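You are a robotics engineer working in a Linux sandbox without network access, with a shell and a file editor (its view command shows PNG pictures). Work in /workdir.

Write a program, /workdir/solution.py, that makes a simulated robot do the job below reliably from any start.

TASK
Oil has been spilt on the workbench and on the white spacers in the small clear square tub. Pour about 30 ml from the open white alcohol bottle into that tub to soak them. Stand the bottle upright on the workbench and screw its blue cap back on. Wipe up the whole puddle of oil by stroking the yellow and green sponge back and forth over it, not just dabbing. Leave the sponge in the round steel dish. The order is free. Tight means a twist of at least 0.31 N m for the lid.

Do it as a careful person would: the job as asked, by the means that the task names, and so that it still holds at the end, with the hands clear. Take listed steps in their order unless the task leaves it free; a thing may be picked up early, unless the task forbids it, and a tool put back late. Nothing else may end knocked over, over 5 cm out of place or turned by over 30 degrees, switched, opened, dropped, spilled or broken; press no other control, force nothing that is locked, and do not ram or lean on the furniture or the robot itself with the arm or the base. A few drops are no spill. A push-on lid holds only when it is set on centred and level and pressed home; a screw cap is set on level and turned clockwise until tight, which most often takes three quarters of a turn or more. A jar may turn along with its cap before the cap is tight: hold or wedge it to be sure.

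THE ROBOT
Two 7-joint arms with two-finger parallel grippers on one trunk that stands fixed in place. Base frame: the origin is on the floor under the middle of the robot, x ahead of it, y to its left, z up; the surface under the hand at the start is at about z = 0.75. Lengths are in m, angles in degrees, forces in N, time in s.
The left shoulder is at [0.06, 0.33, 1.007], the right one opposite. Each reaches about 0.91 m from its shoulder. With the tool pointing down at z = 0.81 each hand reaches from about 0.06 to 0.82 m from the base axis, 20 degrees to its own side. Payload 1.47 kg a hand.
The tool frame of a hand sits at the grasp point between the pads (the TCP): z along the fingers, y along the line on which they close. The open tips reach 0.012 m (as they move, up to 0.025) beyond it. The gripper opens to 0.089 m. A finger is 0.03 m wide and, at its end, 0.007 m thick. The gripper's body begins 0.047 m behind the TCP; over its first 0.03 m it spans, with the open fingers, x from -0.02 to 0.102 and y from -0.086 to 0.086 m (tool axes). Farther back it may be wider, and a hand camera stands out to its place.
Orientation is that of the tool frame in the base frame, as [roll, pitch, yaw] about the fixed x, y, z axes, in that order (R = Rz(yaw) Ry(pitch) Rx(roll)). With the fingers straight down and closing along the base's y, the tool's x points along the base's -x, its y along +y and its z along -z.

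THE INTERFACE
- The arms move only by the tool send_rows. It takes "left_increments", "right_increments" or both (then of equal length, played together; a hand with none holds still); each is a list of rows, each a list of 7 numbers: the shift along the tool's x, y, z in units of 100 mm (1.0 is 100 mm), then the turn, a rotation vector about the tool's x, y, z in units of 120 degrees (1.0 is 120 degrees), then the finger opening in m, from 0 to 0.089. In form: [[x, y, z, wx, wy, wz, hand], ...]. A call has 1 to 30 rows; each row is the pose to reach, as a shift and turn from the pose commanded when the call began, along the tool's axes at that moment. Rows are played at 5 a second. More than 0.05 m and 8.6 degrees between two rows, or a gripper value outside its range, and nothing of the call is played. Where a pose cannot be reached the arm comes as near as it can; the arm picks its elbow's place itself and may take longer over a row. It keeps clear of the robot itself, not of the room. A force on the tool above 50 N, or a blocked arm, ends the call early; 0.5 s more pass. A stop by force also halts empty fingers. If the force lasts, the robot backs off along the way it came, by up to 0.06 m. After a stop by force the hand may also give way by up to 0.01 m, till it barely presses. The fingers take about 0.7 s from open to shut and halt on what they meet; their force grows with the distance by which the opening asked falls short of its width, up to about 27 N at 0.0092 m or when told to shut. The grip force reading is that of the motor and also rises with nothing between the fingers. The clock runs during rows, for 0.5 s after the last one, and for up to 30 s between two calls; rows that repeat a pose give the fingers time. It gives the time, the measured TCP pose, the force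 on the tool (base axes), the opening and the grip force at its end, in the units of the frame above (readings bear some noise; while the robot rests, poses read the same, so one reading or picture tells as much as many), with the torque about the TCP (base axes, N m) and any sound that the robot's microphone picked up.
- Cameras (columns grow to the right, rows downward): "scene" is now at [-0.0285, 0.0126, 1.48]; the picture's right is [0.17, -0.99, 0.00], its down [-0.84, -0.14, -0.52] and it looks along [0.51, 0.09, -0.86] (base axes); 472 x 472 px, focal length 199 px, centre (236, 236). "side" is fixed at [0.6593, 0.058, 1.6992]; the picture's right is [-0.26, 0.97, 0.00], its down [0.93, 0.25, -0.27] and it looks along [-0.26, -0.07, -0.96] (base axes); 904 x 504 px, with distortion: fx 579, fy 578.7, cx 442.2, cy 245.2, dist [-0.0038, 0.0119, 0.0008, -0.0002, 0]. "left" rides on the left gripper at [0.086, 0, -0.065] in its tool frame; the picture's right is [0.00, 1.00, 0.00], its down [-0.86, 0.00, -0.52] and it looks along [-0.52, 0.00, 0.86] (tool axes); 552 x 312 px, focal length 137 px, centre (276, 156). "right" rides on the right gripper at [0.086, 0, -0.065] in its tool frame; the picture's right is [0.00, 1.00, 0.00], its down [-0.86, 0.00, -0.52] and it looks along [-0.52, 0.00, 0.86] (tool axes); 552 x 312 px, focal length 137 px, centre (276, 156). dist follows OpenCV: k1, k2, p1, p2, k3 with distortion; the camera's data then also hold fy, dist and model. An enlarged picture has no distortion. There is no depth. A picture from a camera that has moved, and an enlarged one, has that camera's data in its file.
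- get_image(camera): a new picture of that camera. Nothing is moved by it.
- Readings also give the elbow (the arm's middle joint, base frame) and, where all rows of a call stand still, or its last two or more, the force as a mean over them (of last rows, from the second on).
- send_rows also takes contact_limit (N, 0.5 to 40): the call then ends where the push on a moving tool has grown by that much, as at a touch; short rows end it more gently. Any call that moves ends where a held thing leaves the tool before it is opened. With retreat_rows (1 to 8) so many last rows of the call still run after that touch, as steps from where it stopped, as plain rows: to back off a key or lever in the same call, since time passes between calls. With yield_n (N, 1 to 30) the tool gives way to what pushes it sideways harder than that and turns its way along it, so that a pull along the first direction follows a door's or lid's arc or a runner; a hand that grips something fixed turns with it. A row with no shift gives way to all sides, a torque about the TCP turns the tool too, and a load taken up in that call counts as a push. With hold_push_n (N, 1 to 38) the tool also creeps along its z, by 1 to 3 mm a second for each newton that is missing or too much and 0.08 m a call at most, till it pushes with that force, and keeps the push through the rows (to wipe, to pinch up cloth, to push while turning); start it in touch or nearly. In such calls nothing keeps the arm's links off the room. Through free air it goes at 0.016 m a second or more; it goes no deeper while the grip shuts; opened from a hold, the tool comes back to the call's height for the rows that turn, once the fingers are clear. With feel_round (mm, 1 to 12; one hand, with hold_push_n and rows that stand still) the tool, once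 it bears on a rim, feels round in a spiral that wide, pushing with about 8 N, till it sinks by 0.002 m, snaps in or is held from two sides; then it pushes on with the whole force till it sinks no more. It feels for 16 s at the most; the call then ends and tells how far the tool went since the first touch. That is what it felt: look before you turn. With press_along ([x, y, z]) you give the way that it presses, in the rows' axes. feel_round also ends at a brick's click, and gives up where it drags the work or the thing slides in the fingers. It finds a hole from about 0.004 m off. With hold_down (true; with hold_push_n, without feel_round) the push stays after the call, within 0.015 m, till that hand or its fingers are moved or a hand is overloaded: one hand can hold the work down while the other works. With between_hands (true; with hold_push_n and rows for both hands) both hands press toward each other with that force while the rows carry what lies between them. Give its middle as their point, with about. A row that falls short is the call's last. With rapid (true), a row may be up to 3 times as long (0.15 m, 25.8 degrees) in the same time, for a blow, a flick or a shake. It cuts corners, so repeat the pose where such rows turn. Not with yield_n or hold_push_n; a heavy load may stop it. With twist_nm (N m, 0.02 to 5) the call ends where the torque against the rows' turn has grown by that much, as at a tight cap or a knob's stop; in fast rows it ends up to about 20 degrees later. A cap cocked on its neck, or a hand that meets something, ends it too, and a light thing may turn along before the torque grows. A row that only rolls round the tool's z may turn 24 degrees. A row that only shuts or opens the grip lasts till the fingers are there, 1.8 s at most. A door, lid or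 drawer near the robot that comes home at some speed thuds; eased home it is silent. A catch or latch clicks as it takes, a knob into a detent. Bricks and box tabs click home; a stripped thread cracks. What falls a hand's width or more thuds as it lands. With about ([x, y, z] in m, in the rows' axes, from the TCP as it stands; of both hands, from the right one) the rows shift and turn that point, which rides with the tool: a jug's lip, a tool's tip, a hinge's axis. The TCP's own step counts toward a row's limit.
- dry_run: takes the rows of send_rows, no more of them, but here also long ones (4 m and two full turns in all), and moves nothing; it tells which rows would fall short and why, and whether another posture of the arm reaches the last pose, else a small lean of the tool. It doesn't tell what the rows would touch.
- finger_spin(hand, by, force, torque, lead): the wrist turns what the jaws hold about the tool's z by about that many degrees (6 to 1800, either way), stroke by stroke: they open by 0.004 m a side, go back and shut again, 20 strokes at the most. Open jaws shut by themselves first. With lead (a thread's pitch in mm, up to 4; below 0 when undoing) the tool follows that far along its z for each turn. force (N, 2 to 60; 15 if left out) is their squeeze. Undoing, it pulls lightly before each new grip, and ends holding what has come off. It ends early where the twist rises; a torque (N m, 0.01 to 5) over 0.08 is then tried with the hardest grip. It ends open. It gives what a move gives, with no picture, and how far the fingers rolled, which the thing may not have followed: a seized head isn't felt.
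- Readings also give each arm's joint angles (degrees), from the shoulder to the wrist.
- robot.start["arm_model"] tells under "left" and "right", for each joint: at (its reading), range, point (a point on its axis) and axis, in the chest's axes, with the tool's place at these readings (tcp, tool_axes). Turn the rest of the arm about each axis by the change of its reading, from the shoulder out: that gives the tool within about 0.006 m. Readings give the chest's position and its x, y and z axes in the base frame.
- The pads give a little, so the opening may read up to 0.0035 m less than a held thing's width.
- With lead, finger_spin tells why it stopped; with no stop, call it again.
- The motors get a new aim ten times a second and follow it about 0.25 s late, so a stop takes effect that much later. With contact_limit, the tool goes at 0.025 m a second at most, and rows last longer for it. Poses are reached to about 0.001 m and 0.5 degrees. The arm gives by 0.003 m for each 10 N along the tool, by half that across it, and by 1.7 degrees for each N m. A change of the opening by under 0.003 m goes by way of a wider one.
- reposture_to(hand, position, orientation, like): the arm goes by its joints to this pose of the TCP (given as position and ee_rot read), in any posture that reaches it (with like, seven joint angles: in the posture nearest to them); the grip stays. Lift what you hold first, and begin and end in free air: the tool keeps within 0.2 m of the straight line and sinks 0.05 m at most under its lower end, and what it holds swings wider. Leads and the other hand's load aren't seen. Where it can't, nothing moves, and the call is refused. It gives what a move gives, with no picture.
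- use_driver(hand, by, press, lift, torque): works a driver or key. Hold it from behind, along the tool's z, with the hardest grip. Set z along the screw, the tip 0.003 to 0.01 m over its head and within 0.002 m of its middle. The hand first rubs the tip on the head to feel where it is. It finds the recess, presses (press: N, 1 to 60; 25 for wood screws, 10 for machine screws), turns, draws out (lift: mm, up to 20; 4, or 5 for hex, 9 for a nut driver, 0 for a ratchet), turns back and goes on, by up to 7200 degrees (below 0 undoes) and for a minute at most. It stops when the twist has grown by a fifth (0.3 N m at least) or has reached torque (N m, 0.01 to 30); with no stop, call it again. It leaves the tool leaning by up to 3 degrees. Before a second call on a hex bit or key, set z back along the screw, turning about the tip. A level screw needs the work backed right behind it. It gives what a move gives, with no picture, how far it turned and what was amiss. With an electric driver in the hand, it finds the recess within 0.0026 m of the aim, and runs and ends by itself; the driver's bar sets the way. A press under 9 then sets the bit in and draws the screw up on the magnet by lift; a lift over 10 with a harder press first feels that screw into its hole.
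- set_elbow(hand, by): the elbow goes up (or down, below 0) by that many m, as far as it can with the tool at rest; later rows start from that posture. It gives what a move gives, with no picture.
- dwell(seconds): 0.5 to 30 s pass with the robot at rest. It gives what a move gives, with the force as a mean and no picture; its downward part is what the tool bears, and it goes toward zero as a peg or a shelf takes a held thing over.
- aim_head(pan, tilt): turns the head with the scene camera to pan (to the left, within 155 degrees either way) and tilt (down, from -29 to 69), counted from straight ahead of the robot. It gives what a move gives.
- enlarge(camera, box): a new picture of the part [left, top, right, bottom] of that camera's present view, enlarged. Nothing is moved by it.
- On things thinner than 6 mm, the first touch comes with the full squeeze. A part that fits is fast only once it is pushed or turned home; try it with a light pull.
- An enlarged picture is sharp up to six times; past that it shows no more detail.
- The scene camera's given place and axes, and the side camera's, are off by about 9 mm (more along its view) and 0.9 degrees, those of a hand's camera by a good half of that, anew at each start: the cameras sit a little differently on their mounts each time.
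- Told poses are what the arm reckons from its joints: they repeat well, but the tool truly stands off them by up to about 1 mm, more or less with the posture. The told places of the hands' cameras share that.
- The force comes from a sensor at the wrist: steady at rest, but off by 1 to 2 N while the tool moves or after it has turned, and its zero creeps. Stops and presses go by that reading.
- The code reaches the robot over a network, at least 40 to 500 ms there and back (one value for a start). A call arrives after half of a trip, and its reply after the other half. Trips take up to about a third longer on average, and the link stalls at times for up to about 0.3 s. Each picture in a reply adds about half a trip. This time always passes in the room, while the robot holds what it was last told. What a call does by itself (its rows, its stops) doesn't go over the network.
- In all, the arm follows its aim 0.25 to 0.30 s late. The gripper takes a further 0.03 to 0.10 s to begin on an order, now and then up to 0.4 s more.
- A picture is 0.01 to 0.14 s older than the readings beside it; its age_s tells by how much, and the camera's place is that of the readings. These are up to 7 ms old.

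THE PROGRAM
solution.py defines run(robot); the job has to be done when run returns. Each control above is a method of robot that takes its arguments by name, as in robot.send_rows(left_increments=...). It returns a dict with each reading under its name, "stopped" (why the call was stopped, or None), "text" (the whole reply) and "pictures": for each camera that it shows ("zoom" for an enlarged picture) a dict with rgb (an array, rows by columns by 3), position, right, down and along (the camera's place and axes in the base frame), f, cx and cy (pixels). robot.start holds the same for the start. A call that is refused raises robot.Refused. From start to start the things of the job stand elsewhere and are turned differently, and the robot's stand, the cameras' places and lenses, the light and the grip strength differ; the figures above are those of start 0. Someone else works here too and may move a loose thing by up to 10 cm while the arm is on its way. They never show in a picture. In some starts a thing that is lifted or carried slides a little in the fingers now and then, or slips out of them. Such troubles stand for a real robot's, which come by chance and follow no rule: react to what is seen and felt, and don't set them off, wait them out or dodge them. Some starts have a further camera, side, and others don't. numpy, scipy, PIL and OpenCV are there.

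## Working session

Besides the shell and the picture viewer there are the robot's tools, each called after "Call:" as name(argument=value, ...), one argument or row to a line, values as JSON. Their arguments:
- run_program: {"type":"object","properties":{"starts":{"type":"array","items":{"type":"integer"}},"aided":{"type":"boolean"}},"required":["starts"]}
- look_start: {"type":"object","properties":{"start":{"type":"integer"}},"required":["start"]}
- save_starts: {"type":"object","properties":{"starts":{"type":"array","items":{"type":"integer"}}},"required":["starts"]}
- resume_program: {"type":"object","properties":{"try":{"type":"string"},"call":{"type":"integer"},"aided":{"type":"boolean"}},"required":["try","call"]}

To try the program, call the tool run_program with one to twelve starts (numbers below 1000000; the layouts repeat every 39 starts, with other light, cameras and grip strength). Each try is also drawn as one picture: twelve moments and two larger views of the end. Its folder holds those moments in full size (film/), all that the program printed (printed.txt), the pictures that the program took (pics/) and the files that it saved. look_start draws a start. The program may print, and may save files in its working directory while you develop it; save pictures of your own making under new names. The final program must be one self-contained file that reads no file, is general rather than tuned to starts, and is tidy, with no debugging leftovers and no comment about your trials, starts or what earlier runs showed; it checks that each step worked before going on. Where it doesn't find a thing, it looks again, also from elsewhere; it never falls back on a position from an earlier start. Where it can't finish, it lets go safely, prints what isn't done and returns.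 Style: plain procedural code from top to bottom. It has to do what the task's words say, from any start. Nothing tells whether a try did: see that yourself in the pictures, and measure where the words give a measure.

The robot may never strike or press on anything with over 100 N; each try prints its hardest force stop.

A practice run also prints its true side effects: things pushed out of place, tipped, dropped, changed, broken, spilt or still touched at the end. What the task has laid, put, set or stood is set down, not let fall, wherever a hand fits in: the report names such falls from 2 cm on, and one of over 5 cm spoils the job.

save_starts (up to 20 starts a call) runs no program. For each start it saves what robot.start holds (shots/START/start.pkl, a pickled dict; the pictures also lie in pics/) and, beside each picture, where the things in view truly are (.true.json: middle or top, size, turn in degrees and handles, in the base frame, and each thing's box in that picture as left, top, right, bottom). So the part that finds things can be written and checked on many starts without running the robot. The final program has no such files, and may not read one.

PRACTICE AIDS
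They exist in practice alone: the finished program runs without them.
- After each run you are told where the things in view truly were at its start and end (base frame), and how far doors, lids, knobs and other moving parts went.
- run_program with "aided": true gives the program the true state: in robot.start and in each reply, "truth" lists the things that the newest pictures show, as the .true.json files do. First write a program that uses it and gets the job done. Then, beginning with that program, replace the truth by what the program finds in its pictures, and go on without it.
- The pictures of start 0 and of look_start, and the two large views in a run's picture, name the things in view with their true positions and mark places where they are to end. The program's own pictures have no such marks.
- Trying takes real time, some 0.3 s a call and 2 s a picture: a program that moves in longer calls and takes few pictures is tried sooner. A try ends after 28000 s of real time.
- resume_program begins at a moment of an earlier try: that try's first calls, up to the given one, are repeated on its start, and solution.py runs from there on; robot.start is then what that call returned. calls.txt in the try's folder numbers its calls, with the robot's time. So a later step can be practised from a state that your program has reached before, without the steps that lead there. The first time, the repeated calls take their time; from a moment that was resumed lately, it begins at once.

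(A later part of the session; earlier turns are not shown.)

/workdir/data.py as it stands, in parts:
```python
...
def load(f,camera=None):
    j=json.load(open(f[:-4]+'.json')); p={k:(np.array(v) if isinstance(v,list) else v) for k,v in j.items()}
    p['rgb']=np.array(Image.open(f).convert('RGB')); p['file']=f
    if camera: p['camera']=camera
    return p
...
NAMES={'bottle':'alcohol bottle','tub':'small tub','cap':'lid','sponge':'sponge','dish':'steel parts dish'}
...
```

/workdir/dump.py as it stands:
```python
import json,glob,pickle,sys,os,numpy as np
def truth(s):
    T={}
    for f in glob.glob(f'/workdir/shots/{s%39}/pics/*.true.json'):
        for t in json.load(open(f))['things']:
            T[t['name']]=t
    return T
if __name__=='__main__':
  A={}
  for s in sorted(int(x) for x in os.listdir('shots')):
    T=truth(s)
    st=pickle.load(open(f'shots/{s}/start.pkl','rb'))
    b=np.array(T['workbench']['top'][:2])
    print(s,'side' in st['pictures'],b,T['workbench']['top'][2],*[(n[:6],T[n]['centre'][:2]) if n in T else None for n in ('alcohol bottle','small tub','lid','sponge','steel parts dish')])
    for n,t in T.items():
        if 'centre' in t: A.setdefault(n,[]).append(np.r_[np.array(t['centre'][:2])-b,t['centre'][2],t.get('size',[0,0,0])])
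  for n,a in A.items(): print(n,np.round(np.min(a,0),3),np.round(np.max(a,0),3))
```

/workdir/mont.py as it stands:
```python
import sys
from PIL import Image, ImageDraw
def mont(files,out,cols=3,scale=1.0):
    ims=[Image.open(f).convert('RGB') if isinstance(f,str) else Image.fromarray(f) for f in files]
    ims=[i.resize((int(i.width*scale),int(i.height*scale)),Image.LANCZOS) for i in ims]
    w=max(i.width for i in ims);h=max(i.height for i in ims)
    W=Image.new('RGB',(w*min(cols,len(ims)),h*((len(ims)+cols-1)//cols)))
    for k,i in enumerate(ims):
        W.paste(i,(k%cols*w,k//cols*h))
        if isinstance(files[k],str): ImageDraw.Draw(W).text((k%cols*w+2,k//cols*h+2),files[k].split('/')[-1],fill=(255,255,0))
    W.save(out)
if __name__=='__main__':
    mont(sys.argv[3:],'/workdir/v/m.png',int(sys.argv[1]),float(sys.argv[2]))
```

```bash
cd /workdir && cat parts/d_survey.py parts/e_pour.py parts/dev.py parts/s2.py parts/s3.py; ls runs/014_start3; cat runs/014_start3/printed.txt
```

```text
# ---------------------------------------------------------------- knowing where things are

WHERE = {}
BENCH_MAP = {}
SOLIDS = dict(OUTLINES, bottle=[(0.152, 0.016, 0.016, 0.016), (0.115, 0.027, 0.027, 0.027)])


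def rest_pose(hand):
    return above((0.53, 0.24 * SIDE[hand]), 0.35), tool(0, 80)


def park(robot, hand):
    """Raise the hand over everything on the bench and take it out of the head camera's way."""
    position, _ = pose(hand)
    if position[2] < BENCH + 0.22:
        move(robot, hand, above(position, 0.24))
    if np.linalg.norm(position - rest_pose(hand)[0]) > 0.01:
        swing(robot, hand, *rest_pose(hand))


def overview(robot):
    """Pictures of the bench's front part from the head and from the parked hands."""
    return ([look(robot, "scene", above((0.57, y), 0.03), 0.27) for y in (0.36, 0.03, -0.3)]
            + [look(robot, hand, above((0.57, 0.24 * SIDE[hand]), 0), 0.28) for hand in SIDE])


def search(name, views):
    """Note the thing's best place in these pictures; tell whether there is one."""
    middles = [unproject(view, np.array(view["rgb"].shape[1::-1]) / 2, 0.03) for view in views]
    places = [place for place in (spot(name, view, middle, 0.25) for view, middle in zip(views, middles)) if place]
    if places:
        WHERE[name] = max(places, key=lambda place: place[0])[1:]
    return bool(places)


def search_again(robot, name):
    """Look for a lost thing all over the bench, with the free hands' cameras at several places."""
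    free = [hand for hand in SIDE if GRIP[hand] > 0.05]
    for hand in free:
        park(robot, hand)
    for shift in ((0, 0, 0), (0.08, 0.08, -0.04), (-0.08, -0.1, -0.04)):
        for hand in free:
            move(robot, hand, rest_pose(hand)[0] + shift)
        if search(name, overview(robot)):
            return
    raise RuntimeError(f"the {name} is nowhere to be seen")


def has_moved(robot, name, *cameras):
    """Look at a thing again and note its place; tell whether it was not where it was taken to be."""
    xy, (height, size, _, _) = WHERE[name][0], OUTLINES[name][0]
    for camera in cameras + ("scene",):
        for reach in (0.02, 0.13):
            place = spot(name, look(robot, camera, above(xy, height), size + reach + 0.025), xy, reach)
            if place:
                WHERE[name] = place[1:]
                return np.linalg.norm(place[1] - xy) > 0.008
    search_again(robot, name)
    return True


def survey(robot):
    """Calibrate the cameras on the bench's grain, then map the bench and find all the things."""
    heed(robot.aim_head(pan=0, tilt=52))
    LENS.update(robot.start["pictures"], scene=remounted(robot.get_image(camera="scene")["pictures"]["scene"], np.zeros(6)))
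    for hand in ("right", "left"):
        swing(robot, hand, above(rest_pose(hand)[0], 0.27), tool(-70))
    views = [look(robot, hand, above(pose(hand)[0], 0), 0.2) for hand in SIDE]
    play(robot, {hand: line(pose(hand), (pose(hand)[0], pose(hand)[1] @ turned(UP, -140)), spin=90) for hand in SIDE})
    views += [look(robot, hand, above(pose(hand)[0], 0), 0.2) for hand in SIDE]
    play(robot, {hand: line(pose(hand), rest_pose(hand)) for hand in SIDE})
    views = overview(robot) + views
    fit_mounts(views, grid((0.55, 0), (0.3, 0.6), 0.0012))
    views = [remounted(view, MOUNT[view["camera"]]) for view in views]

    cells = grid((0.55, 0.06), (0.27, 0.64), 0.002)
    surface = bench_map(views, cells)
    bare = bare_wood(surface)
    BENCH_MAP.update(cells=cells, bare=bare, oil=cells[oil_patch(surface, bare)], wall=cells[bare][:, 1].max() + 0.02)
    for name in OUTLINES:
        if not search(name, views[:5]) and not search(name, views[5:]):
            search_again(robot, name)


def box_points(low, high):
    return np.stack(np.meshgrid(*np.linspace(low, high, 5).T), axis=-1).reshape(-1, 3)


def hand_points(position, axes, opening):
    """Points that fill the fingers, the gripper's body, its camera and the wrist."""
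    half = opening / 2
    boxes = [box_points((-0.015, -half - 0.014, -0.03), (0.015, half + 0.014, 0.025)),
             box_points((-0.025, -half - 0.042, -0.12), (0.025, half + 0.042, -0.03)),
             box_points((0.03, -0.023, -0.1), (0.11, 0.023, -0.055)),
             box_points((-0.05, -0.045, -0.28), (0.05, 0.045, -0.085))]
    return position + np.vstack(boxes) @ axes.T


def clearance(points, *ignored):
    """The least gap between these points and the wall or the things on the bench."""
    gaps = [np.maximum(outside(solid, points[:, :2] - xy, yaw), points[:, 2] - BENCH - solid[0]).min()
            for name, (xy, yaw) in WHERE.items() if name not in ignored for solid in SOLIDS[name]]
    return min(gaps + [BENCH_MAP["wall"] - points[:, 1].max()])


# ---------------------------------------------------------------- pouring

BOTTLE_HEIGHT = 0.148
GRASP_HEIGHT = 0.08
GRASP_PITCH = 35
CARRY_HEIGHT = GRASP_HEIGHT + 0.056
LIP = tool(0, GRASP_PITCH).T @ [0.011, 0, BOTTLE_HEIGHT - GRASP_HEIGHT]


def side_grasp(xy):
    """Axes of the left hand for a bottle standing at xy; the nearer it is, the more they come from the side."""
    reach, hand_length, least_wrist = np.linalg.norm(xy - SHOULDER["left"]), 0.246, 0.23
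    slant = np.degrees(np.arccos(min(1, (reach ** 2 + hand_length ** 2 - least_wrist ** 2) / (2 * reach * hand_length))))
    return tool(bearing(xy - SHOULDER["left"]) + max(20, slant), GRASP_PITCH)


def holds_bottle():
    return 0.048 < READING["left_width"] < 0.058


def tuck_elbow(robot):
    if READING["left_elbow"][1] > BENCH_MAP["wall"] - 0.15:
        heed(robot.set_elbow(hand="left", by=0.1))


def pick_bottle(robot):
    """Take the bottle round its body with the left hand and lift it."""
    for _ in range(8):
        xy = WHERE["bottle"][0]
        swing(robot, "left", above(xy, GRASP_HEIGHT + 0.17), side_grasp(xy), wrist=(0, -30, 0))
        move(robot, "left", above(xy, GRASP_HEIGHT + 0.115))
        if has_moved(robot, "bottle", "left"):
            move(robot, "left", above(pose("left")[0], GRASP_HEIGHT + 0.19))
            continue
        xy = WHERE["bottle"][0]
        if not move(robot, "left", above(xy, GRASP_HEIGHT), side_grasp(xy), contact_limit=5):
            set_fingers(robot, "left", 0)
            if holds_bottle():
                move(robot, "left", above(xy, CARRY_HEIGHT), side_grasp(xy), speed=0.08)
            if holds_bottle():
                return
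        release_bottle(robot)
    raise RuntimeError("the bottle could not be picked up")


def release_bottle(robot):
    set_fingers(robot, "left", OPEN)
    move(robot, "left", above(pose("left")[0], GRASP_HEIGHT + 0.17), speed=0.15)


def pouring_pose(tilt):
    """The left hand's pose with the bottle tipped forward; from 60 degrees on its lip is over the tub."""
    tub = WHERE["tub"][0]
    axes = tool(0, GRASP_PITCH + tilt)
    cos, sin = heading(tilt)
    height = 0.016 * sin + max(0.05 + 0.045 * cos, np.interp(tilt, (60, 75), (0.056, 0.028)) + BOTTLE_HEIGHT * cos)
    ahead = np.interp(tilt, (20, 60), (max(tub[0], 0.52), tub[0] - 0.008))
    return above((ahead, tub[1]), height) - axes @ LIP, axes


def tip(robot, start, end, rate):
    """Tip the bottle from one tilt to another, at rate degrees a second."""
    tilts = np.linspace(start, end, int(5 * abs(end - start) / rate) + 2)[1:]
    play(robot, {"left": [pouring_pose(tilt) for tilt in tilts]})


def watch_tub(robot):
    """Bring the right hand's camera low beside the tub."""
    xy = WHERE["tub"][0] - 0.24 * heading(80)
    swing(robot, "right", above(xy, 0.16), tool(75, 30), wrist=(60, 40, -100))
    move(robot, "right", above(xy, 0.07))


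def gauge(before, now):
    """The millilitres in the tub, from the edges of the layer that tints one picture against an earlier one."""
    change = blur((np.log(now["rgb"] + 4.0) - np.log(before["rgb"] + 4.0)) @ TINTS, 0.8)
    xy, yaw = WHERE["tub"]
    normals = np.repeat(heading(yaw + np.arange(0, 360, 90)).T, 40, axis=0)
    edge = xy + 0.03 * normals + np.tile(np.linspace(-0.029, 0.029, 40), 4)[:, None] * normals[:, ::-1] * [-1, 1]
    facing = ((now["eye"][:2] - edge) * normals).sum(axis=1) > 0.05
    shifts = grid((0, 0), (12, 12), 1).reshape(-1, 1, 2)

    def contrast(image, height, chosen):
        inner, outer = (sample(image, project(now, raised((edge + gap * normals)[chosen], height)) + shifts)
                        for gap in (-0.0009, 0.0009))
        return np.clip(np.nan_to_num(inner - outer), -0.08, 0.08).mean(axis=1)

    depths = np.arange(0.0006, 0.02, 0.0002)
    floor = contrast(change @ [0.25, 0.5, 1], 0.0015, facing)
    surface = change @ [-0.25, 0.5, 1]
    fits = np.array([contrast(surface, 0.0015 + depth, slice(None)) + 0.5 * floor for depth in depths])
    i, j = np.unravel_index(fits.argmax(), fits.shape)
    return 3480 * depths[i], fits.max(), floor[j], shifts[j]


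def holding_pose(xy, slant, back=0.0):
    """The right hand's pose round a bottle at xy, its camera underneath, or so far back on its way there."""
    yaw = bearing(xy - SHOULDER["right"]) + slant
    return above(xy - (0.005 + back) * heading(yaw), 0.069 + 0.4 * back), tool(yaw, 30) @ turned(UP, 180)


def holding_room(xy):
    """The best (clearance, slant) for the right hand's way to a bottle at xy."""
    def room(slant):
        points = np.vstack([hand_points(*holding_pose(xy, slant, back), OPEN) for back in (0, 0.045)])
        return min(0.025, clearance(points, "bottle", "cap")) - 1e-4 * abs(slant + 15)
    return max((room(slant), slant) for slant in (-15, 0, 15))


def standing_place():
    """A free place for the bottle where both hands reach it and where it is in the way of nothing."""
    cells, bare = BENCH_MAP["cells"], BENCH_MAP["bare"]
    free = 0.002 * ndimage.distance_transform_edt(bare | (np.linalg.norm(cells - WHERE["bottle"][0], axis=2) < 0.04))
    places = []
    for xy, room in zip(cells[::6, ::6].reshape(-1, 2), free[::6, ::6].ravel()):
        left, right = (np.linalg.norm(xy - SHOULDER[hand]) for hand in SIDE)
        if room < 0.035 or not 0.5 < right < 0.83 or not 0.32 < left < 0.66:
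            continue
        apart = {name: np.linalg.norm(xy - place[0]) for name, place in WHERE.items()}
        gaps = [room - 0.03, holding_room(xy)[0] + 0.005, apart["tub"] - 0.075, apart["cap"] - 0.085,
                apart["sponge"] - 0.13, apart["dish"] - 0.12, np.linalg.norm(BENCH_MAP["oil"] - xy, axis=1).min(initial=1) - 0.105]
        places.append((min(gaps) - 0.03 * abs(right - 0.64) - 0.03 * abs(left - 0.48), *xy))
    return np.array(max(places)[1:]) if places else WHERE["bottle"][0]


def stand_bottle(robot):
    """Set the upright bottle down on the bench and let it go."""
    xy = standing_place()
    move(robot, "left", above(xy, CARRY_HEIGHT), side_grasp(xy), speed=0.15, spin=30)
    if holds_bottle():
        move(robot, "left", above(xy, GRASP_HEIGHT + 0.02), side_grasp(xy), speed=0.08)
        move(robot, "left", above(xy, GRASP_HEIGHT - 0.008), speed=0.012, contact_limit=3)
    WHERE["bottle"] = pose("left")[0][:2], 0
    release_bottle(robot)


# ---- development only
np.set_printoptions(precision=4,suppress=True,linewidth=200)
def log(*a):
    with open('log.txt','a') as f: print(*a,file=f)
class Logged:
    def __init__(s,r): s.r=r; s.start=r.start; s.Refused=r.Refused; s.n=0
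    def __getattr__(s,name):
        f=getattr(s.r,name)
        def g(**kw):
            s.n+=1
            try: r=f(**kw)
            except s.Refused as e:
                log('#%d'%s.n,name,'REFUSED',e); raise
            hs=[h for h in ('left','right') if h+'_increments' in kw or kw.get('hand')==h]
            opt={k:v for k,v in kw.items() if not k.endswith('increments') and k not in('position','orientation','like','hand')}
            if not hs or hs[0]+'_position' not in r: log('#%d'%s.n,name,opt)
            else:
              for h in hs:
                log('#%d'%s.n,name[:5],opt or '','t',r['t'],h[0].upper(),r[h+'_position'],r[h+'_ee_rot'],'F',r[h+'_contact_force'],'Mz',r[h+'_ft_torque'][2],'w',r[h+'_width'],r[h+'_grasp_force'],'q',[int(x) for x in r[h+'_joint angles']],'el_y',r[h+'_elbow'][1],(r.get('stopped') or '')[:110],r.get('heard') or '')
              for l in r['text'].split('\n'):
                if l and not l.startswith(('t:','left_','right_','chest','head','left joints','right joints','truth','heard')) and l!=r.get('stopped'): log('    >>',l[:200])
            return r
        return g
def tr(n):
    return next(({k:v for k,v in t.items() if k not in ('size','name','box')} for t in READING.get('truth',[]) if t['name']==n),None)
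def weigh(robot,bench=None):
    if bench is None: c=BENCH_MAP['cells'][BENCH_MAP['bare']]; bench=np.array([c[:,0].min()+0.378,c[:,1].max()-0.698]); bench=np.round((bench-[0.02,0])/0.05)*0.05+[0.02,0]
    xy=bench+[-0.03,0.285]; R=tool(0,35)
    move(robot,'left',above(xy,CARRY_HEIGHT),R,speed=0.15)
    move(robot,'left',above(xy,0.11),R,speed=0.1)
    move(robot,'left',above(xy,0.09),R,speed=0.012,contact_limit=3)
    set_fingers(robot,'left',0.075); robot.dwell(seconds=0.6)
    p=look(robot,'right',above(bench+[-0.095,0.285],0.018),0.03); cv2.imwrite('scale%d.png'%robot.n,p['rgb'][...,::-1])
    set_fingers(robot,'left',0)
    move(robot,'left',above(xy,CARRY_HEIGHT),R,speed=0.08)
def weigh(robot):
    c=BENCH_MAP['cells'][BENCH_MAP['bare']]; bench=np.array([c[:,0].min()+0.378,c[:,1].max()-0.698]); bench=np.round((bench-[0.02,0])/0.05)*0.05+[0.02,0]
    xy=bench+[-0.03,0.285]; R=tool(0,35)
    move(robot,'left',above(xy,CARRY_HEIGHT),R,speed=0.15)
    move(robot,'left',above(xy,0.11),R,speed=0.1)
    move(robot,'left',above(xy,0.09),R,speed=0.012,contact_limit=3)
    set_fingers(robot,'left',0.075); robot.dwell(seconds=0.6)
    p=look(robot,'right',above(bench+[-0.095,0.285],0.018),0.03); cv2.imwrite('scale%d.png'%robot.n,p['rgb'][...,::-1])
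    set_fingers(robot,'left',0)
    move(robot,'left',above(xy,CARRY_HEIGHT),R,speed=0.08)
def run(robot):
    robot=Logged(robot)
    heed(robot.start)
    survey(robot); log(WHERE,MOUNT)
    import pickle; pickle.dump((MOUNT,WOOD),open('mount.pkl','wb'))
    pick_bottle(robot); log(WHERE)
    move(robot,'right',above((0.68,-0.1),0.2))
    weigh(robot)
    move(robot,'left',*pouring_pose(0),speed=0.15,spin=30)
    tip(robot,0,60,20); tuck_elbow(robot)
    watch_tub(robot)
    log(has_moved(robot,'tub','left'),WHERE['tub'])
    log(has_moved(robot,'tub','right'),WHERE['tub'])
    tip(robot,60,72,8); tuck_elbow(robot)
    see=lambda: look(robot,'right',above(WHERE['tub'][0],0.028),0.055)
    t=72; see()
    for n in (78,80,81,82,83,84,85,86):
        tip(robot,t,n,3); t=n; robot.dwell(seconds=1.5); log('tilt',t); see()
        if t>=82:
            robot.dwell(seconds=3); see()
        if t in (84,86):
            tip(robot,t,t-6,10); t-=6; see(); robot.dwell(seconds=2); see(); look(robot,'left',above(WHERE['tub'][0],0.02),0.06)
    tip(robot,t,0,25)
    see()
    move(robot,'right',above(pose('right')[0],0.2)); swing(robot,'right',above((0.68,-0.1),0.2),tool(0,80))
    weigh(robot)
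    stand_bottle(robot)

def run(robot):
    robot=Logged(robot); heed(robot.start); LENS.update(robot.start['pictures'])
    xy=np.array([0.53,0.15]); bench=np.array([0.77,-0.1]); WHERE['tub']=np.array([0.55,0.12]),0
    swing(robot,'right',above((0.68,-0.1),0.2),tool(0,80))
    swing(robot,'left',above(xy,0.25),side_grasp(xy),wrist=(0,-30,0))
    move(robot,'left',above(xy,0.08)); set_fingers(robot,'left',0); move(robot,'left',above(xy,CARRY_HEIGHT),speed=0.08)
    move(robot,'left',*pouring_pose(0)); tip(robot,0,80,25); tip(robot,80,90,5); robot.dwell(seconds=2); tip(robot,90,0,25)
    weigh(robot,bench)
    move(robot,'left',above((0.55,0.38),CARRY_HEIGHT)); move(robot,'left',above((0.55,0.38),0.075),contact_limit=3); release_bottle(robot)
calls.txt
film
film.png
log.txt
pics
printed.txt
scale16.png
solution.py
```

View /workdir/runs/014_start3/scale16.png

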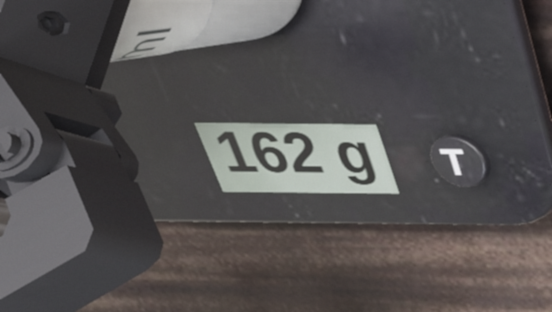

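View /workdir/runs/014_start3/film.png

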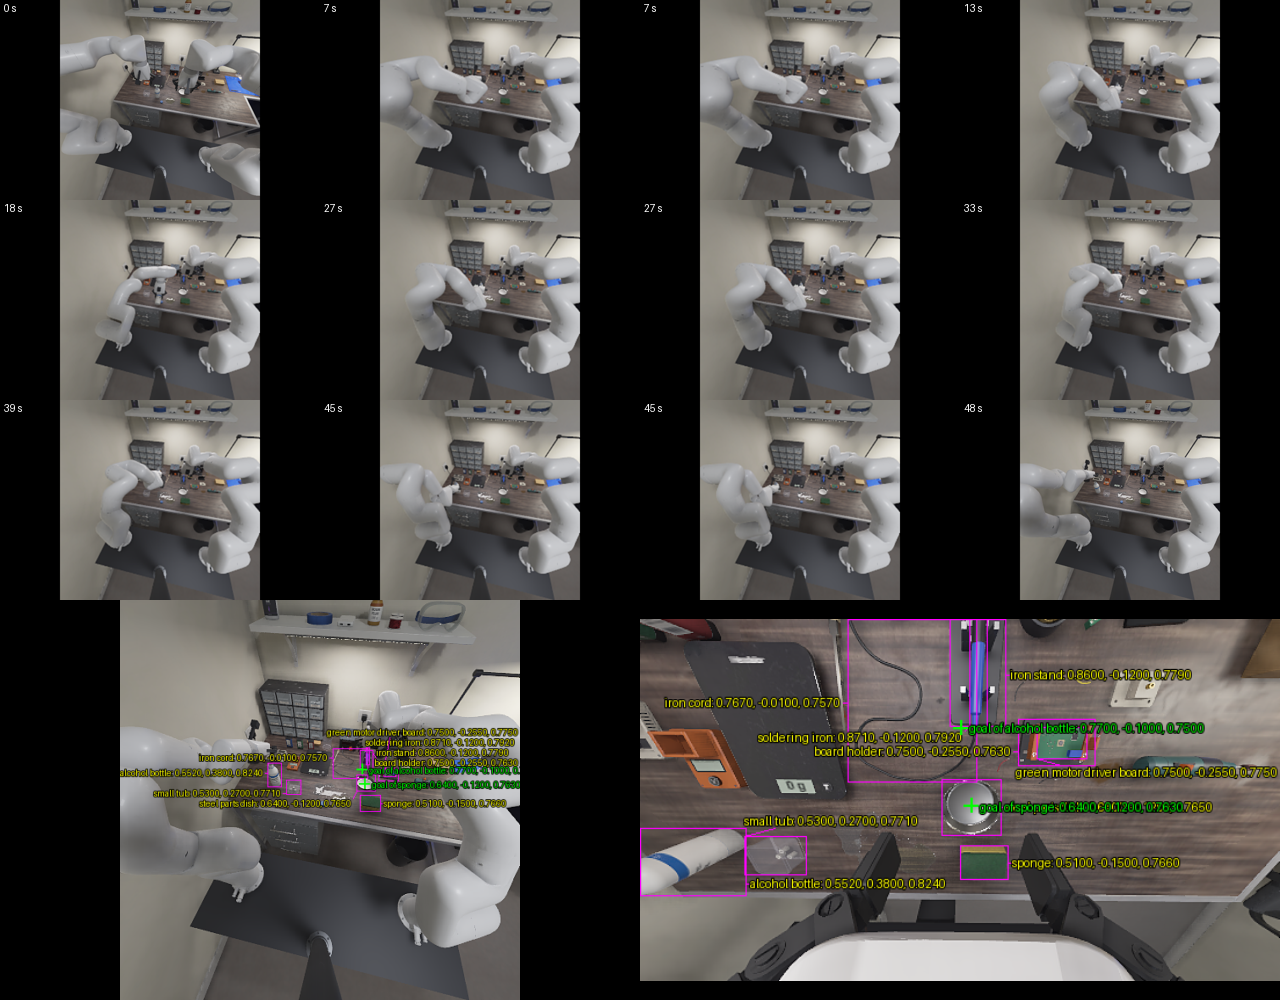

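```bash
cd /workdir && cut -c1-260 runs/014_start3/log.txt; cat lg.py; cat data.py
```

```text
#1 repos  t 4.1 R [0.68, -0.1, 0.9497] [179.9, -9.8, 0.1] F [-2.9, 4.9, -5.4] Mz -0.05 w 0.0887 0.0 q [24, 31, -3, 78, -2, 60, 21] el_y -0.2519  
#2 repos  t 7.2 L [0.5301, 0.1502, 0.9999] [179.6, -55.0, -0.6] F [0.0, 0.0, -0.5] Mz 0.01 w 0.0887 0.2 q [24, 0, 20, 136, 87, -34, -57] el_y 0.295  
#3 send_  t 9.1 L [0.53, 0.1511, 0.8301] [179.9, -55.0, -0.7] F [0.1, -0.2, -0.3] Mz 0.02 w 0.0887 0.1 q [17, 29, 22, 146, 44, -57, -14] el_y 0.2539  
#4 send_  t 11.1 L [0.53, 0.1511, 0.8303] [180.0, -55.0, -0.8] F [0.0, -0.2, -0.3] Mz 0.01 w 0.0536 27.8 q [17, 29, 22, 146, 44, -57, -14] el_y 0.2538  
#5 send_  t 12.7 L [0.5293, 0.1494, 0.8854] [179.9, -55.0, -0.7] F [0.0, -0.4, -2.0] Mz 0.04 w 0.0536 27.4 q [18, 17, 23, 147, 52, -48, -21] el_y 0.267  
#6 send_  t 13.8 L [0.5392, 0.1197, 0.8857] [179.8, -55.0, -0.2] F [0.2, 0.1, -2.1] Mz -0.01 w 0.0536 27.8 q [22, 21, 23, 139, 59, -48, -26] el_y 0.2531  
#7 send_  t 17.9 L [0.474, 0.1203, 0.8235] [-180.0, 24.9, 0.1] F [-0.6, -0.3, -1.6] Mz -0.02 w 0.0536 27.8 q [5, 69, 45, 52, 152, -90, -140] el_y 0.263  
#8 send_  t 20.1 L [0.4721, 0.1205, 0.8248] [-179.7, 28.8, 0.2] F [-0.4, -0.2, -1.7] Mz -0.01 w 0.0536 27.7 q [16, 69, 18, 43, 174, -94, -152] el_y 0.2329  
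    >> left hand out of reach, approached as far as the arm can: row 8 (row 8: joint 5, 6 at its end (1 is at the shoulder); short by 0.001 m and 4.0 degrees)
#9 dwell {'seconds': 2}
#10 send_  t 27.2 L [0.5382, 0.1195, 0.8866] [179.9, -54.9, -0.1] F [-0.1, -0.2, -2.0] Mz 0.02 w 0.0536 27.2 q [34, 19, 11, 140, 59, -45, -23] el_y 0.239  
#11 send_  t 29.9 L [0.7405, 0.1861, 0.8861] [179.9, -54.9, 0.0] F [-0.1, 0.1, -1.8] Mz 0.0 w 0.0536 27.5 q [23, 36, 0, 108, 46, -24, -30] el_y 0.246  
#12 send_  t 31.1 L [0.74, 0.1849, 0.8594] [-179.8, -55.3, 0.3] F [-0.1, -0.2, -2.0] Mz 0.03 w 0.0536 27.5 q [20, 40, 1, 108, 43, -28, -27] el_y 0.2459  
#13 send_ {'contact_limit': 3} t 33.5 L [0.7404, 0.1852, 0.8485] [-180.0, -54.9, 0.0] F [0.3, -0.3, -0.1] Mz 0.01 w 0.0536 27.9 q [19, 41, 3, 108, 40, -29, -25] el_y 0.249 stopped in row 9 (left hand): the force on the tool changed by as much as was asked; the
#14 send_  t 34.7 L [0.7404, 0.1852, 0.8485] [-180.0, -54.9, 0.0] F [0.1, -0.1, -0.1] Mz 0.0 w 0.0749 0.1 q [19, 41, 3, 108, 40, -29, -25] el_y 0.249  
#15 dwell {'seconds': 0.6}
#16 enlarge {'camera': 'right', 'box': [85, 118, 177, 170]}
#17 send_  t 37.6 L [0.7401, 0.185, 0.8485] [179.9, -54.9, 0.0] F [-0.4, 0.0, 0.0] Mz -0.01 w 0.0536 27.8 q [19, 41, 3, 108, 40, -29, -25] el_y 0.249  
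#18 send_  t 39.1 L [0.7392, 0.1848, 0.886] [179.9, -54.8, 0.0] F [0.1, -0.1, -1.8] Mz 0.01 w 0.0536 27.8 q [23, 36, -1, 108, 46, -24, -29] el_y 0.2439  
#19 send_  t 41.3 L [0.5503, 0.3799, 0.8853] [179.9, -54.9, 0.0] F [0.0, 0.2, -1.6] Mz -0.02 w 0.0536 27.1 q [-23, 10, 11, 157, -12, -43, 0] el_y 0.3619  
#20 send_ {'contact_limit': 3} t 44.6 L [0.5506, 0.3807, 0.8302] [180.0, -54.9, -0.1] F [0.5, 0.4, -0.1] Mz -0.02 w 0.0536 27.8 q [-21, 24, 10, 155, -9, -53, -5] el_y 0.382 stopped in row 3 (left hand): the force on the tool changed by as much as was asked; th
#21 send_  t 45.8 L [0.5506, 0.3807, 0.8302] [180.0, -54.9, -0.1] F [0.2, 0.3, -0.1] Mz -0.04 w 0.0887 0.0 q [-21, 24, 10, 155, -9, -53, -5] el_y 0.382  
#22 send_  t 48.0 L [0.5498, 0.3809, 1.0001] [179.9, -55.0, 0.1] F [0.1, 0.3, 0.3] Mz -0.04 w 0.0887 0.0 q [-19, -11, -1, 151, -54, -21, 40] el_y 0.3291  
import sys,re
a,b=int(sys.argv[2]),int(sys.argv[3]); n=0
for l in open(sys.argv[1]+'/log.txt'):
    m=re.match(r'#(\d+)',l)
    if m: n=int(m[1])
    if a<=n<=b and 'dwell' not in l and ('enlarge' not in l or len(sys.argv)>4):
        l=re.sub(r'(\d\.\d{3})\d+',r'\1',l.rstrip()) if len(sys.argv)<5 else l.rstrip()
        print(l.replace(', ',' ').replace('send_ ','').replace('array','').replace('np.int64','').replace('[0.','[.').replace(' 0.',' .')[:230])
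import glob,json,numpy as np,pickle,os
from PIL import Image
from dump import truth
from mont import mont
np.set_printoptions(precision=4,suppress=True,linewidth=200)
def load(f,camera=None):
    j=json.load(open(f[:-4]+'.json')); p={k:(np.array(v) if isinstance(v,list) else v) for k,v in j.items()}
    p['rgb']=np.array(Image.open(f).convert('RGB')); p['file']=f
    if camera: p['camera']=camera
    return p
def survey(d):
    fs=[f for f in sorted(glob.glob(d+'/pics/*.png')) if 'zoom' in f][:9]
    return [load(f,c) for f,c in zip(fs,'left right left right left right scene scene scene'.split())]
def u8(a): return np.clip(np.nan_to_num(a),0,255).astype(np.uint8)
def up(a): return np.ascontiguousarray(a[::-1,::-1])
def calibrated(d,env):
    V=survey(d); f=d+'/mount.pkl'
    M=env['MOUNT']
    if os.path.exists(f): a,b=pickle.load(open(f,'rb')); M.update(a); env['WOOD'].update(b)
    else:
        for k in M: M[k]=np.zeros(6)
        print(d,env['fit_mounts']([v for v in V if 'zoom' in v['file']],env['grid']((0.55,0),(0.3,0.6),0.0012)))
        pickle.dump((dict(M),dict(env['WOOD'])),open(f,'wb'))
    return [env['remounted'](v,M[v['camera']]) for v in V]

NAMES={'bottle':'alcohol bottle','tub':'small tub','cap':'lid','sponge':'sponge','dish':'steel parts dish'}
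def startno(d): return int(d.split('start')[-1])
def zooms(d,env):
    """all enlarged pictures of a logged run: (call number, picture)"""
    import re
    a,b=pickle.load(open(d+'/mount.pkl','rb'))[:2]; env['MOUNT'].update(a); env['WOOD'].update(b)
    calls=[re.match(r"#(\d+) enlarge \{'camera': '(\w+)'",l) for l in open(d+'/log.txt')]; calls=[(int(m[1]),m[2]) for m in calls if m]
    fs=sorted(glob.glob(d+'/pics/*zoom.png'))
    return [(n,env['remounted'](load(f,c),a[c])) for (n,c),f in zip(calls,fs)]
def src(): return ''.join(open(f).read() for f in sorted(glob.glob('/workdir/parts/[a-h]_*.py')))
import warnings; warnings.simplefilter('ignore')
```

```bash
cd /workdir && grep -h -i "mean" runs/00[3-6]*/printed.txt runs/00[3-6]*/log.txt 2>/dev/null | head -30 | cut -c1-220; cat t7.py; python3 lg.py runs/013_start4 30 200 | head -60
```

```text
left_mean force: [-0.08, -0.03, -0.03]
right_mean force: [-0.1, -0.02, 0.06]
left_mean force: [-0.02, -0.06, -0.01]
right_mean force: [-0.08, -0.01, 0.14]
left_mean force: [-0.16, 0.04, 0.16]
right_mean force: [-0.07, 0.03, 0.12]
from data import *
exec(src())
lab='72 78 80 81 82a 82b 83a 83b 84a 84b back back 85a 85b 86a 86b back back up'.split()
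for s,first,w in ((4,42,([.435,.431],61)),(9,38,([.520,.322],49))):
    Z=[(n,p) for n,p in zooms(f'runs/013_start{s}',globals()) if n>=first and p['camera']=='right'][:-1]
    WHERE['tub']=np.array(w[0]),w[1]
    for l,(n,p) in zip(lab[1:],Z[1:]):
        c=grid(WHERE['tub'][0],0.04,0.002); m=outside(OUTLINES['tub'][0],c-WHERE['tub'][0],w[1])<0
        g=gauge(Z[0][1],p); print(s,l,'%.1f %.3f %.3f'%g[:3],g[3],'%.3f'%np.percentile(blur(tints(p,c,0.041)-tints(Z[0][1],c,0.041),2)[m][:,BLUE],10),end=' | ' if l[-1]=='a' else '\n')
#30  t 87.5 L [.690 .135 .848] [-179.9 -55.2 .1] F [.0 .0 .1] Mz .01 w .074 .0 q [9 42 26 110 54 -43 -43] el_y .267
#33  t 91.8 L [.690 .135 .848] [-180.0 -55.2 .1] F [.2 .2 .3] Mz -0.03 w .052 27.5 q [9 42 26 110 54 -43 -43] el_y .268
#34  t 93.6 L [.689 .134 .886] [-180.0 -54.8 -0.3] F [.3 .1 -1.6] Mz -0.01 w .052 27.8 q [10 37 25 109 61 -39 -49] el_y .268
#35  t 97.3 L [.507 .428 .886] [-179.6 -54.8 -0.5] F [-0.1 -0.4 -1.9] Mz .05 w .052 28.0 q [-52 8 25 162 -29 -44 1] el_y .387
#36  t 101.6 L [.360 .428 .869] [-180.0 4.7 .5] F [.6 -0.7 -2.7] Mz .05 w .052 26.8 q [2 11 -22 121 -176 -51 158] el_y .345
#37 repos  t 106.1 R [.389 .192 .910] [179.9 -60.0 75.2] F [1.0 3.1 -0.1] Mz .09 w .088 .0 q [56 16 0 119 129 21 -141] el_y -0.219
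#38  t 108.0 R [.39 .192 .819] [179.9 -60.0 75.2] F [1.3 3.2 -0.2] Mz .12 w .088 .0 q [57 27 -2 118 141 30 -155] el_y -0.178
False (([.435 .431]) (61))
False (([.435 .434]) (61))
#41  t 113.5 L [.358 .433 .833] [179.9 17.0 -0.3] F [1.2 -0.3 -2.9] Mz .06 w .052 26.9 q [15 30 -39 113 -165 -59 147] el_y .313
#43  t 117.5 L [.358 .434 .821] [179.9 23.3 .0] F [.8 -0.6 -3.2] Mz .05 w .052 26.2 q [20 40 -48 108 -158 -65 141] el_y .291
tilt 78
#46  t 122.6 L [.358 .434 .823] [-179.6 24.8 .2] F [.9 -0.2 -3.3] Mz .07 w .052 26.9 q [20 42 -48 107 -159 -67 142] el_y .289
tilt 80
#49  t 127.3 L [.358 .434 .822] [179.6 25.9 -0.1] F [.9 -0.5 -3.5] Mz .05 w .052 26.4 q [19 43 -47 106 -158 -68 141] el_y .291
tilt 81
#52  t 132.1 L [.358 .434 .823] [-179.9 26.9 .1] F [.5 -0.5 -3.3] Mz .05 w .052 26.7 q [19 43 -47 105 -159 -69 142] el_y .289
tilt 82
#57  t 141.6 L [.358 .434 .824] [-179.8 28.0 .1] F [.9 -0.4 -3.3] Mz .06 w .052 26.8 q [19 44 -47 104 -159 -70 142] el_y .289
tilt 83
#62  t 151.1 L [.358 .434 .824] [-179.9 29.2 .2] F [.8 -0.7 -3.1] Mz .04 w .052 26.8 q [19 45 -47 103 -159 -71 142] el_y .288
tilt 84
#67  t 160.9 L [.358 .433 .821] [179.8 23.1 -0.5] F [1.1 -0.8 -2.6] Mz .03 w .052 26.3 q [20 40 -48 109 -158 -65 140] el_y .290
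#72  t 169.6 L [.358 .434 .825] [-180.0 29.9 .3] F [1.0 -0.7 -3.2] Mz .03 w .052 27.2 q [19 46 -47 103 -159 -72 142] el_y .288
tilt 85
#77  t 179.0 L [.358 .434 .825] [179.9 31.0 -0.2] F [1.1 -0.8 -3.0] Mz .03 w .052 26.5 q [19 47 -47 102 -159 -73 142] el_y .288
tilt 86
#82  t 188.8 L [.358 .433 .823] [179.9 25.1 -0.3] F [.7 -1.0 -2.5] Mz .03 w .052 26.6 q [20 42 -48 107 -158 -67 141] el_y .288
#87  t 198.7 L [.508 .435 .885] [-180.0 -54.9 .4] F [.0 -0.7 -0.7] Mz .09 w .052 26.1 q [19 14 -50 159 -40 -51 19] el_y .333
#89  t 201.5 R [.390 .192 .950] [-180.0 -59.9 75.2] F [1.1 3.3 -0.3] Mz .09 w .088 .0 q [55 11 1 118 121 17 -131] el_y -0.237
#90 repos  t 205.7 R [.680 -0.1 .950] [-179.9 -9.9 -0.2] F [.0 3.1 -0.5] Mz -0.04 w .088 .1 q [22 31 -1 78 -3 60 22] el_y -0.254
#91  t 209.5 L [.689 .134 .885] [-179.6 -55.1 -0.3] F [.3 -0.1 -0.9] Mz .03 w .051 26.2 q [59 37 -39 121 20 -21 15] el_y .164
#92  t 211.2 L [.690 .135 .859] [-179.7 -55.1 -0.2] F [-0.2 -0.3 -0.9] Mz .04 w .051 26.5 q [56 41 -35 120 19 -24 16] el_y .160
#93 {'contact_limit': 3} t 213.5 L [.690 .135 .853] [-179.7 -55.0 -0.2] F [.0 -0.3 .0] Mz .04 w .051 25.7 q [55 41 -34 120 20 -24 16] el_y .16 stopped in row 6 (left hand): the force on the tool changed by as much as was asked; th
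#94  t 215.2 L [.690 .135 .853] [-179.7 -55.1 -0.2] F [.2 .0 .0] Mz .0 w .075 .1 q [55 41 -34 120 20 -24 16] el_y .16
#97  t 219.4 L [.690 .135 .853] [179.5 -55.1 .5] F [-0.2 .0 .0] Mz .02 w .052 27.7 q [55 41 -34 120 19 -24 16] el_y .161
#98  t 221.2 L [.689 .135 .885] [-179.6 -55.1 -0.3] F [-0.2 -0.1 -1.5] Mz .01 w .052 28.6 q [59 37 -38 121 21 -21 13] el_y .165
#99  t 225.2 L [.496 .141 .886] [179.8 -54.8 -3.7] F [-0.1 -0.1 -1.5] Mz .02 w .051 27.6 q [89 16 -47 156 39 -38 2] el_y .215
#100  t 227.0 L [.495 .139 .849] [179.9 -54.9 -3.2] F [-0.1 -0.1 -1.6] Mz .03 w .051 27.8 q [82 25 -40 156 31 -42 14] el_y .174
#101 {'contact_limit': 3} t 229.6 L [.496 .139 .837] [179.9 -54.9 -3.2] F [.0 .1 .2] Mz .0 w .051 28.0 q [79 28 -38 156 29 -43 17] el_y .164 stopped in row 8 (left hand): the force on the tool changed by as much as was asked; the 
#102  t 231.4 L [.496 .139 .837] [179.9 -54.9 -3.2] F [.1 .0 .1] Mz .0 w .088 .1 q [79 28 -38 156 29 -43 17] el_y .164
#103  t 233.9 L [.495 .139 .999] [179.8 -55.3 -3.4] F [.0 -0.1 -0.1] Mz .02 w .088 .1 q [101 -8 -50 142 84 -42 -56] el_y .329
```

```bash
cd /workdir && cat dump.py | head -30; python3 - <<'E'
from data import *
s=pickle.load(open('shots/0/start.pkl','rb'))
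print(s['arm_model']['left']['range'], s['arm_model']['right']['range'])
for n in range(39):
    t=truth(n)
    def f(k):
        v=t.get(NAMES[k]); 
        if v is None: return k+' -'
        p=v.get('middle') or v.get('top'); 
        return '%s %.2f %.2f %4d'%(k[:3],p[0],p[1],v.get('turn',0) or 0)
    print(n,' | '.join(f(k) for k in NAMES))
E
```

```text
import json,glob,pickle,sys,os,numpy as np
def truth(s):
    T={}
    for f in glob.glob(f'/workdir/shots/{s%39}/pics/*.true.json'):
        for t in json.load(open(f))['things']:
            T[t['name']]=t
    return T
if __name__=='__main__':
  A={}
  for s in sorted(int(x) for x in os.listdir('shots')):
    T=truth(s)
    st=pickle.load(open(f'shots/{s}/start.pkl','rb'))
    b=np.array(T['workbench']['top'][:2])
    print(s,'side' in st['pictures'],b,T['workbench']['top'][2],*[(n[:6],T[n]['centre'][:2]) if n in T else None for n in ('alcohol bottle','small tub','lid','sponge','steel parts dish')])
    for n,t in T.items():
        if 'centre' in t: A.setdefault(n,[]).append(np.r_[np.array(t['centre'][:2])-b,t['centre'][2],t.get('size',[0,0,0])])
  for n,a in A.items(): print(n,np.round(np.min(a,0),3),np.round(np.max(a,0),3))
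[[-175.0, 175.0], [-116.0, 118.0], [-175.0, 175.0], [-3.0, 181.0], [-175.0, 175.0], [-95.0, 178.0], [-175.0, 175.0]] [[-175.0, 175.0], [-116.0, 118.0], [-175.0, 175.0], [-3.0, 181.0], [-175.0, 175.0], [-95.0, 178.0], [-175.0, 175.0]]Traceback (most recent call last):
  File "<stdin>", line 11, in <module>
  File "<stdin>", line 11, in <genexpr>
  File "<stdin>", line 10, in f
TypeError: 'NoneType' object is not subscriptable
```

```bash
cd /workdir && python3 - <<'E'
from data import *
t=truth(0); print(t['small tub'], t['sponge'])
for n in range(39):
    t=truth(n)
    def f(k):
        v=t.get(NAMES[k]); 
        if v is None: return k+' -'
        p=v.get('centre'); 
        return '%s %.2f %.2f'%(k[0],p[0],p[1])
    print(n,'B %.2f %.2f'%tuple(t['workbench']['top'][:2]),' '.join(f(k) for k in NAMES))
E
```

```text
{'name': 'small tub', 'centre': [0.604, 0.246, 0.771], 'size': [0.062, 0.062, 0.042], 'yaw': 75.0, 'tilt': 0, 'foot_top_z': [0.75, 0.792], 'box': [271, 159, 293, 181]} {'name': 'sponge', 'centre': [0.507, -0.227, 0.766], 'corners': [[0.559, -0.214, 0.767], [0.515, -0.174, 0.753], [0.455, -0.241, 0.753], [0.499, -0.28, 0.753]], 'top_z': 0.782, 'box': [105, 126, 152, 161]}
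0 B 0.82 -0.10 b 0.69 0.03 t 0.60 0.25 c 0.51 0.09 s 0.51 -0.23 d 0.67 -0.09
1 B 0.77 -0.20 b 0.60 0.26 t 0.51 0.18 c 0.46 -0.01 s 0.49 -0.41 d 0.51 -0.27
2 B 0.82 -0.05 b 0.63 0.40 t 0.59 0.52 c 0.51 0.14 s 0.50 -0.26 d 0.66 -0.08
3 B 0.77 -0.10 b 0.53 0.15 t 0.53 0.27 c 0.46 0.09 s 0.51 -0.15 d 0.64 -0.12
4 B 0.72 -0.15 b 0.39 0.30 t 0.43 0.43 c 0.41 0.04 s 0.43 -0.40 d 0.58 -0.15
5 B 0.77 -0.10 b 0.47 0.23 t 0.43 0.40 c 0.46 0.09 s 0.45 -0.17 d 0.59 -0.29
6 B 0.82 -0.20 b 0.69 -0.05 t 0.62 0.14 c 0.51 -0.01 s 0.55 -0.43 d 0.53 -0.24
7 B 0.82 -0.05 b 0.58 0.20 t 0.58 0.32 c 0.51 0.14 s 0.56 -0.10 d 0.69 -0.07
8 B 0.82 -0.15 b 0.60 0.17 t 0.63 0.33 c 0.51 0.04 s 0.58 -0.30 d 0.67 -0.16
9 B 0.82 -0.05 b 0.67 0.07 t 0.52 0.32 c 0.51 0.14 s 0.48 -0.20 d 0.63 -0.14
10 B 0.82 -0.05 b 0.58 0.20 t 0.58 0.32 c 0.51 0.14 s 0.56 -0.10 d 0.69 -0.07
11 B 0.72 -0.15 b 0.40 0.10 t 0.38 0.35 c 0.41 0.04 s 0.44 -0.32 d 0.58 -0.07
12 B 0.82 -0.20 b 0.49 0.07 t 0.61 0.34 c 0.51 -0.01 s 0.50 -0.42 d 0.64 -0.37
13 B 0.67 -0.15 b 0.49 0.09 t 0.46 0.25 c 0.36 0.04 s 0.40 -0.38 d 0.43 -0.25
14 B 0.82 -0.10 b 0.57 0.18 t 0.54 0.51 c 0.51 0.09 s 0.55 -0.31 d 0.69 -0.17
15 B 0.72 -0.20 b 0.53 0.02 t 0.40 0.18 c 0.41 -0.01 s 0.47 -0.21 d 0.56 -0.38
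16 B 0.82 -0.10 b 0.58 0.25 t 0.61 0.39 c 0.51 0.09 s 0.54 -0.27 d 0.67 -0.11
17 B 0.72 -0.20 b 0.48 0.05 t 0.48 0.17 c 0.41 -0.01 s 0.46 -0.25 d 0.59 -0.22
18 B 0.82 -0.20 b 0.49 0.11 t 0.48 0.23 c 0.51 -0.01 s 0.56 -0.42 d 0.60 -0.23
19 B 0.82 -0.15 b 0.62 0.13 t 0.57 0.35 c 0.51 0.04 s 0.48 -0.24 d 0.67 -0.40
20 B 0.77 -0.10 b 0.54 0.37 t 0.56 0.47 c 0.46 0.09 s 0.48 -0.33 d 0.50 -0.19
21 B 0.72 -0.15 b 0.48 0.10 t 0.48 0.22 c 0.41 0.04 s 0.46 -0.20 d 0.59 -0.17
22 B 0.77 -0.15 b 0.53 0.10 t 0.53 0.22 c 0.46 0.04 s 0.51 -0.20 d 0.64 -0.17
23 B 0.72 -0.15 b 0.46 0.15 t 0.45 0.38 c 0.41 0.04 s 0.38 -0.36 d 0.52 -0.22
24 B 0.82 -0.20 b 0.49 0.27 t 0.54 0.40 c 0.51 -0.01 s 0.50 -0.22 d 0.67 -0.12
25 B 0.72 -0.05 b 0.41 0.34 t 0.52 0.37 c 0.41 0.14 s 0.38 -0.15 d 0.52 -0.24
26 B 0.87 -0.15 b 0.54 0.17 t 0.67 0.33 c 0.56 0.04 s 0.61 -0.27 d 0.74 -0.14
27 B 0.72 -0.15 b 0.45 0.12 t 0.54 0.25 c 0.41 0.04 s 0.46 -0.41 d 0.56 -0.14
28 B 0.77 -0.05 b 0.63 0.07 t 0.61 0.39 c 0.46 0.14 s 0.48 -0.16 d 0.64 -0.07
29 B 0.72 -0.20 b 0.54 0.13 t 0.52 0.31 c 0.41 -0.01 s 0.44 -0.24 d 0.50 -0.38
30 B 0.72 -0.10 b 0.48 0.15 t 0.48 0.27 c 0.41 0.09 s 0.46 -0.15 d 0.59 -0.12
31 B 0.72 -0.20 b 0.48 0.05 t 0.48 0.17 c 0.41 -0.01 s 0.46 -0.25 d 0.59 -0.22
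32 B 0.67 -0.20 b 0.50 -0.08 t 0.44 0.32 c 0.36 -0.01 s 0.38 -0.47 d 0.54 -0.27
33 B 0.82 -0.20 b 0.48 0.26 t 0.62 0.39 c 0.51 -0.01 s 0.50 -0.41 d 0.64 -0.35
34 B 0.77 -0.10 b 0.49 0.33 t 0.44 0.43 c 0.46 0.09 s 0.48 -0.29 d 0.62 0.02
35 B 0.67 -0.10 b 0.46 0.19 t 0.44 0.36 c 0.36 0.09 s 0.36 -0.25 d 0.49 -0.27
36 B 0.72 -0.20 b 0.48 0.05 t 0.48 0.17 c 0.41 -0.01 s 0.46 -0.25 d 0.59 -0.22
37 B 0.87 -0.15 b 0.63 0.10 t 0.63 0.22 c 0.56 0.04 s 0.61 -0.20 d 0.74 -0.17
38 B 0.82 -0.10 b 0.59 0.19 t 0.63 0.51 c 0.51 0.09 s 0.54 -0.37 d 0.56 -0.18
```

```bash
cd /workdir && time python3 t7.py
```

```text
4 78 2.8 0.013 0.015 [[  1 -10]] -0.003
4 80 40.4 0.014 0.013 [[-1 -9]] -0.003
4 81 7.7 0.009 0.007 [[-12  -5]] -0.002
4 82a 41.1 0.015 0.013 [[-1 -8]] -0.004 | 4 82b 27.8 0.019 0.023 [[-5 -7]] -0.005
4 83a 30.6 0.037 0.059 [[-4 -8]] -0.004 | 4 83b 41.1 0.040 0.065 [[-2 -8]] -0.002
4 84a 20.2 0.046 0.069 [[-4 -8]] -0.002 | 4 84b 21.6 0.051 0.071 [[-4 -8]] -0.003
4 back 29.9 0.097 0.056 [[-1  1]] -0.004
4 back 29.9 0.098 0.057 [[-1  1]] -0.004
4 85a 33.4 0.099 0.058 [[-1  1]] -0.001 | 4 85b 33.4 0.101 0.058 [[-1  1]] -0.003
4 86a 45.9 0.098 0.057 [[-1  1]] -0.001 | 4 86b 48.7 0.101 0.062 [[-1  1]] -0.003
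4 back 49.4 0.101 0.059 [[-1  1]] -0.000
4 back 49.4 0.102 0.060 [[-1  1]] -0.004
4 up 45.2 0.107 0.071 [[-1 -2]] 0.002
9 78 11.8 0.009 0.009 [[ 4 -1]] -0.001
9 80 12.5 0.012 0.015 [[3 0]] -0.002
9 81 41.1 0.007 0.007 [[ 5 -3]] -0.000
9 82a 10.4 0.011 0.011 [[ 4 -1]] -0.001 | 9 82b 10.4 0.012 0.012 [[ 4 -1]] -0.001
9 83a 13.2 0.010 0.008 [[4 0]] -0.001 | 9 83b 32.7 0.008 0.009 [[10 -9]] -0.000
9 84a 13.9 0.047 0.072 [[-1 -7]] -0.002 | 9 84b 16.7 0.048 0.071 [[-1 -7]] -0.002
9 back 32.0 0.096 0.053 [[1 4]] -0.001
9 back 32.0 0.094 0.052 [[1 4]] -0.001
9 85a 32.7 0.093 0.048 [[1 4]] -0.001 | 9 85b 32.7 0.094 0.047 [[1 4]] -0.001
9 86a 43.8 0.089 0.048 [[1 4]] -0.001 | 9 86b 46.6 0.094 0.053 [[1 4]] -0.002
9 back 46.6 0.094 0.050 [[1 4]] -0.002
9 back 46.6 0.095 0.051 [[1 4]] -0.001
9 up 45.9 0.095 0.048 [[1 3]] -0.004
real	0m16.205s
user	0m18.235s
sys	0m2.312s
```

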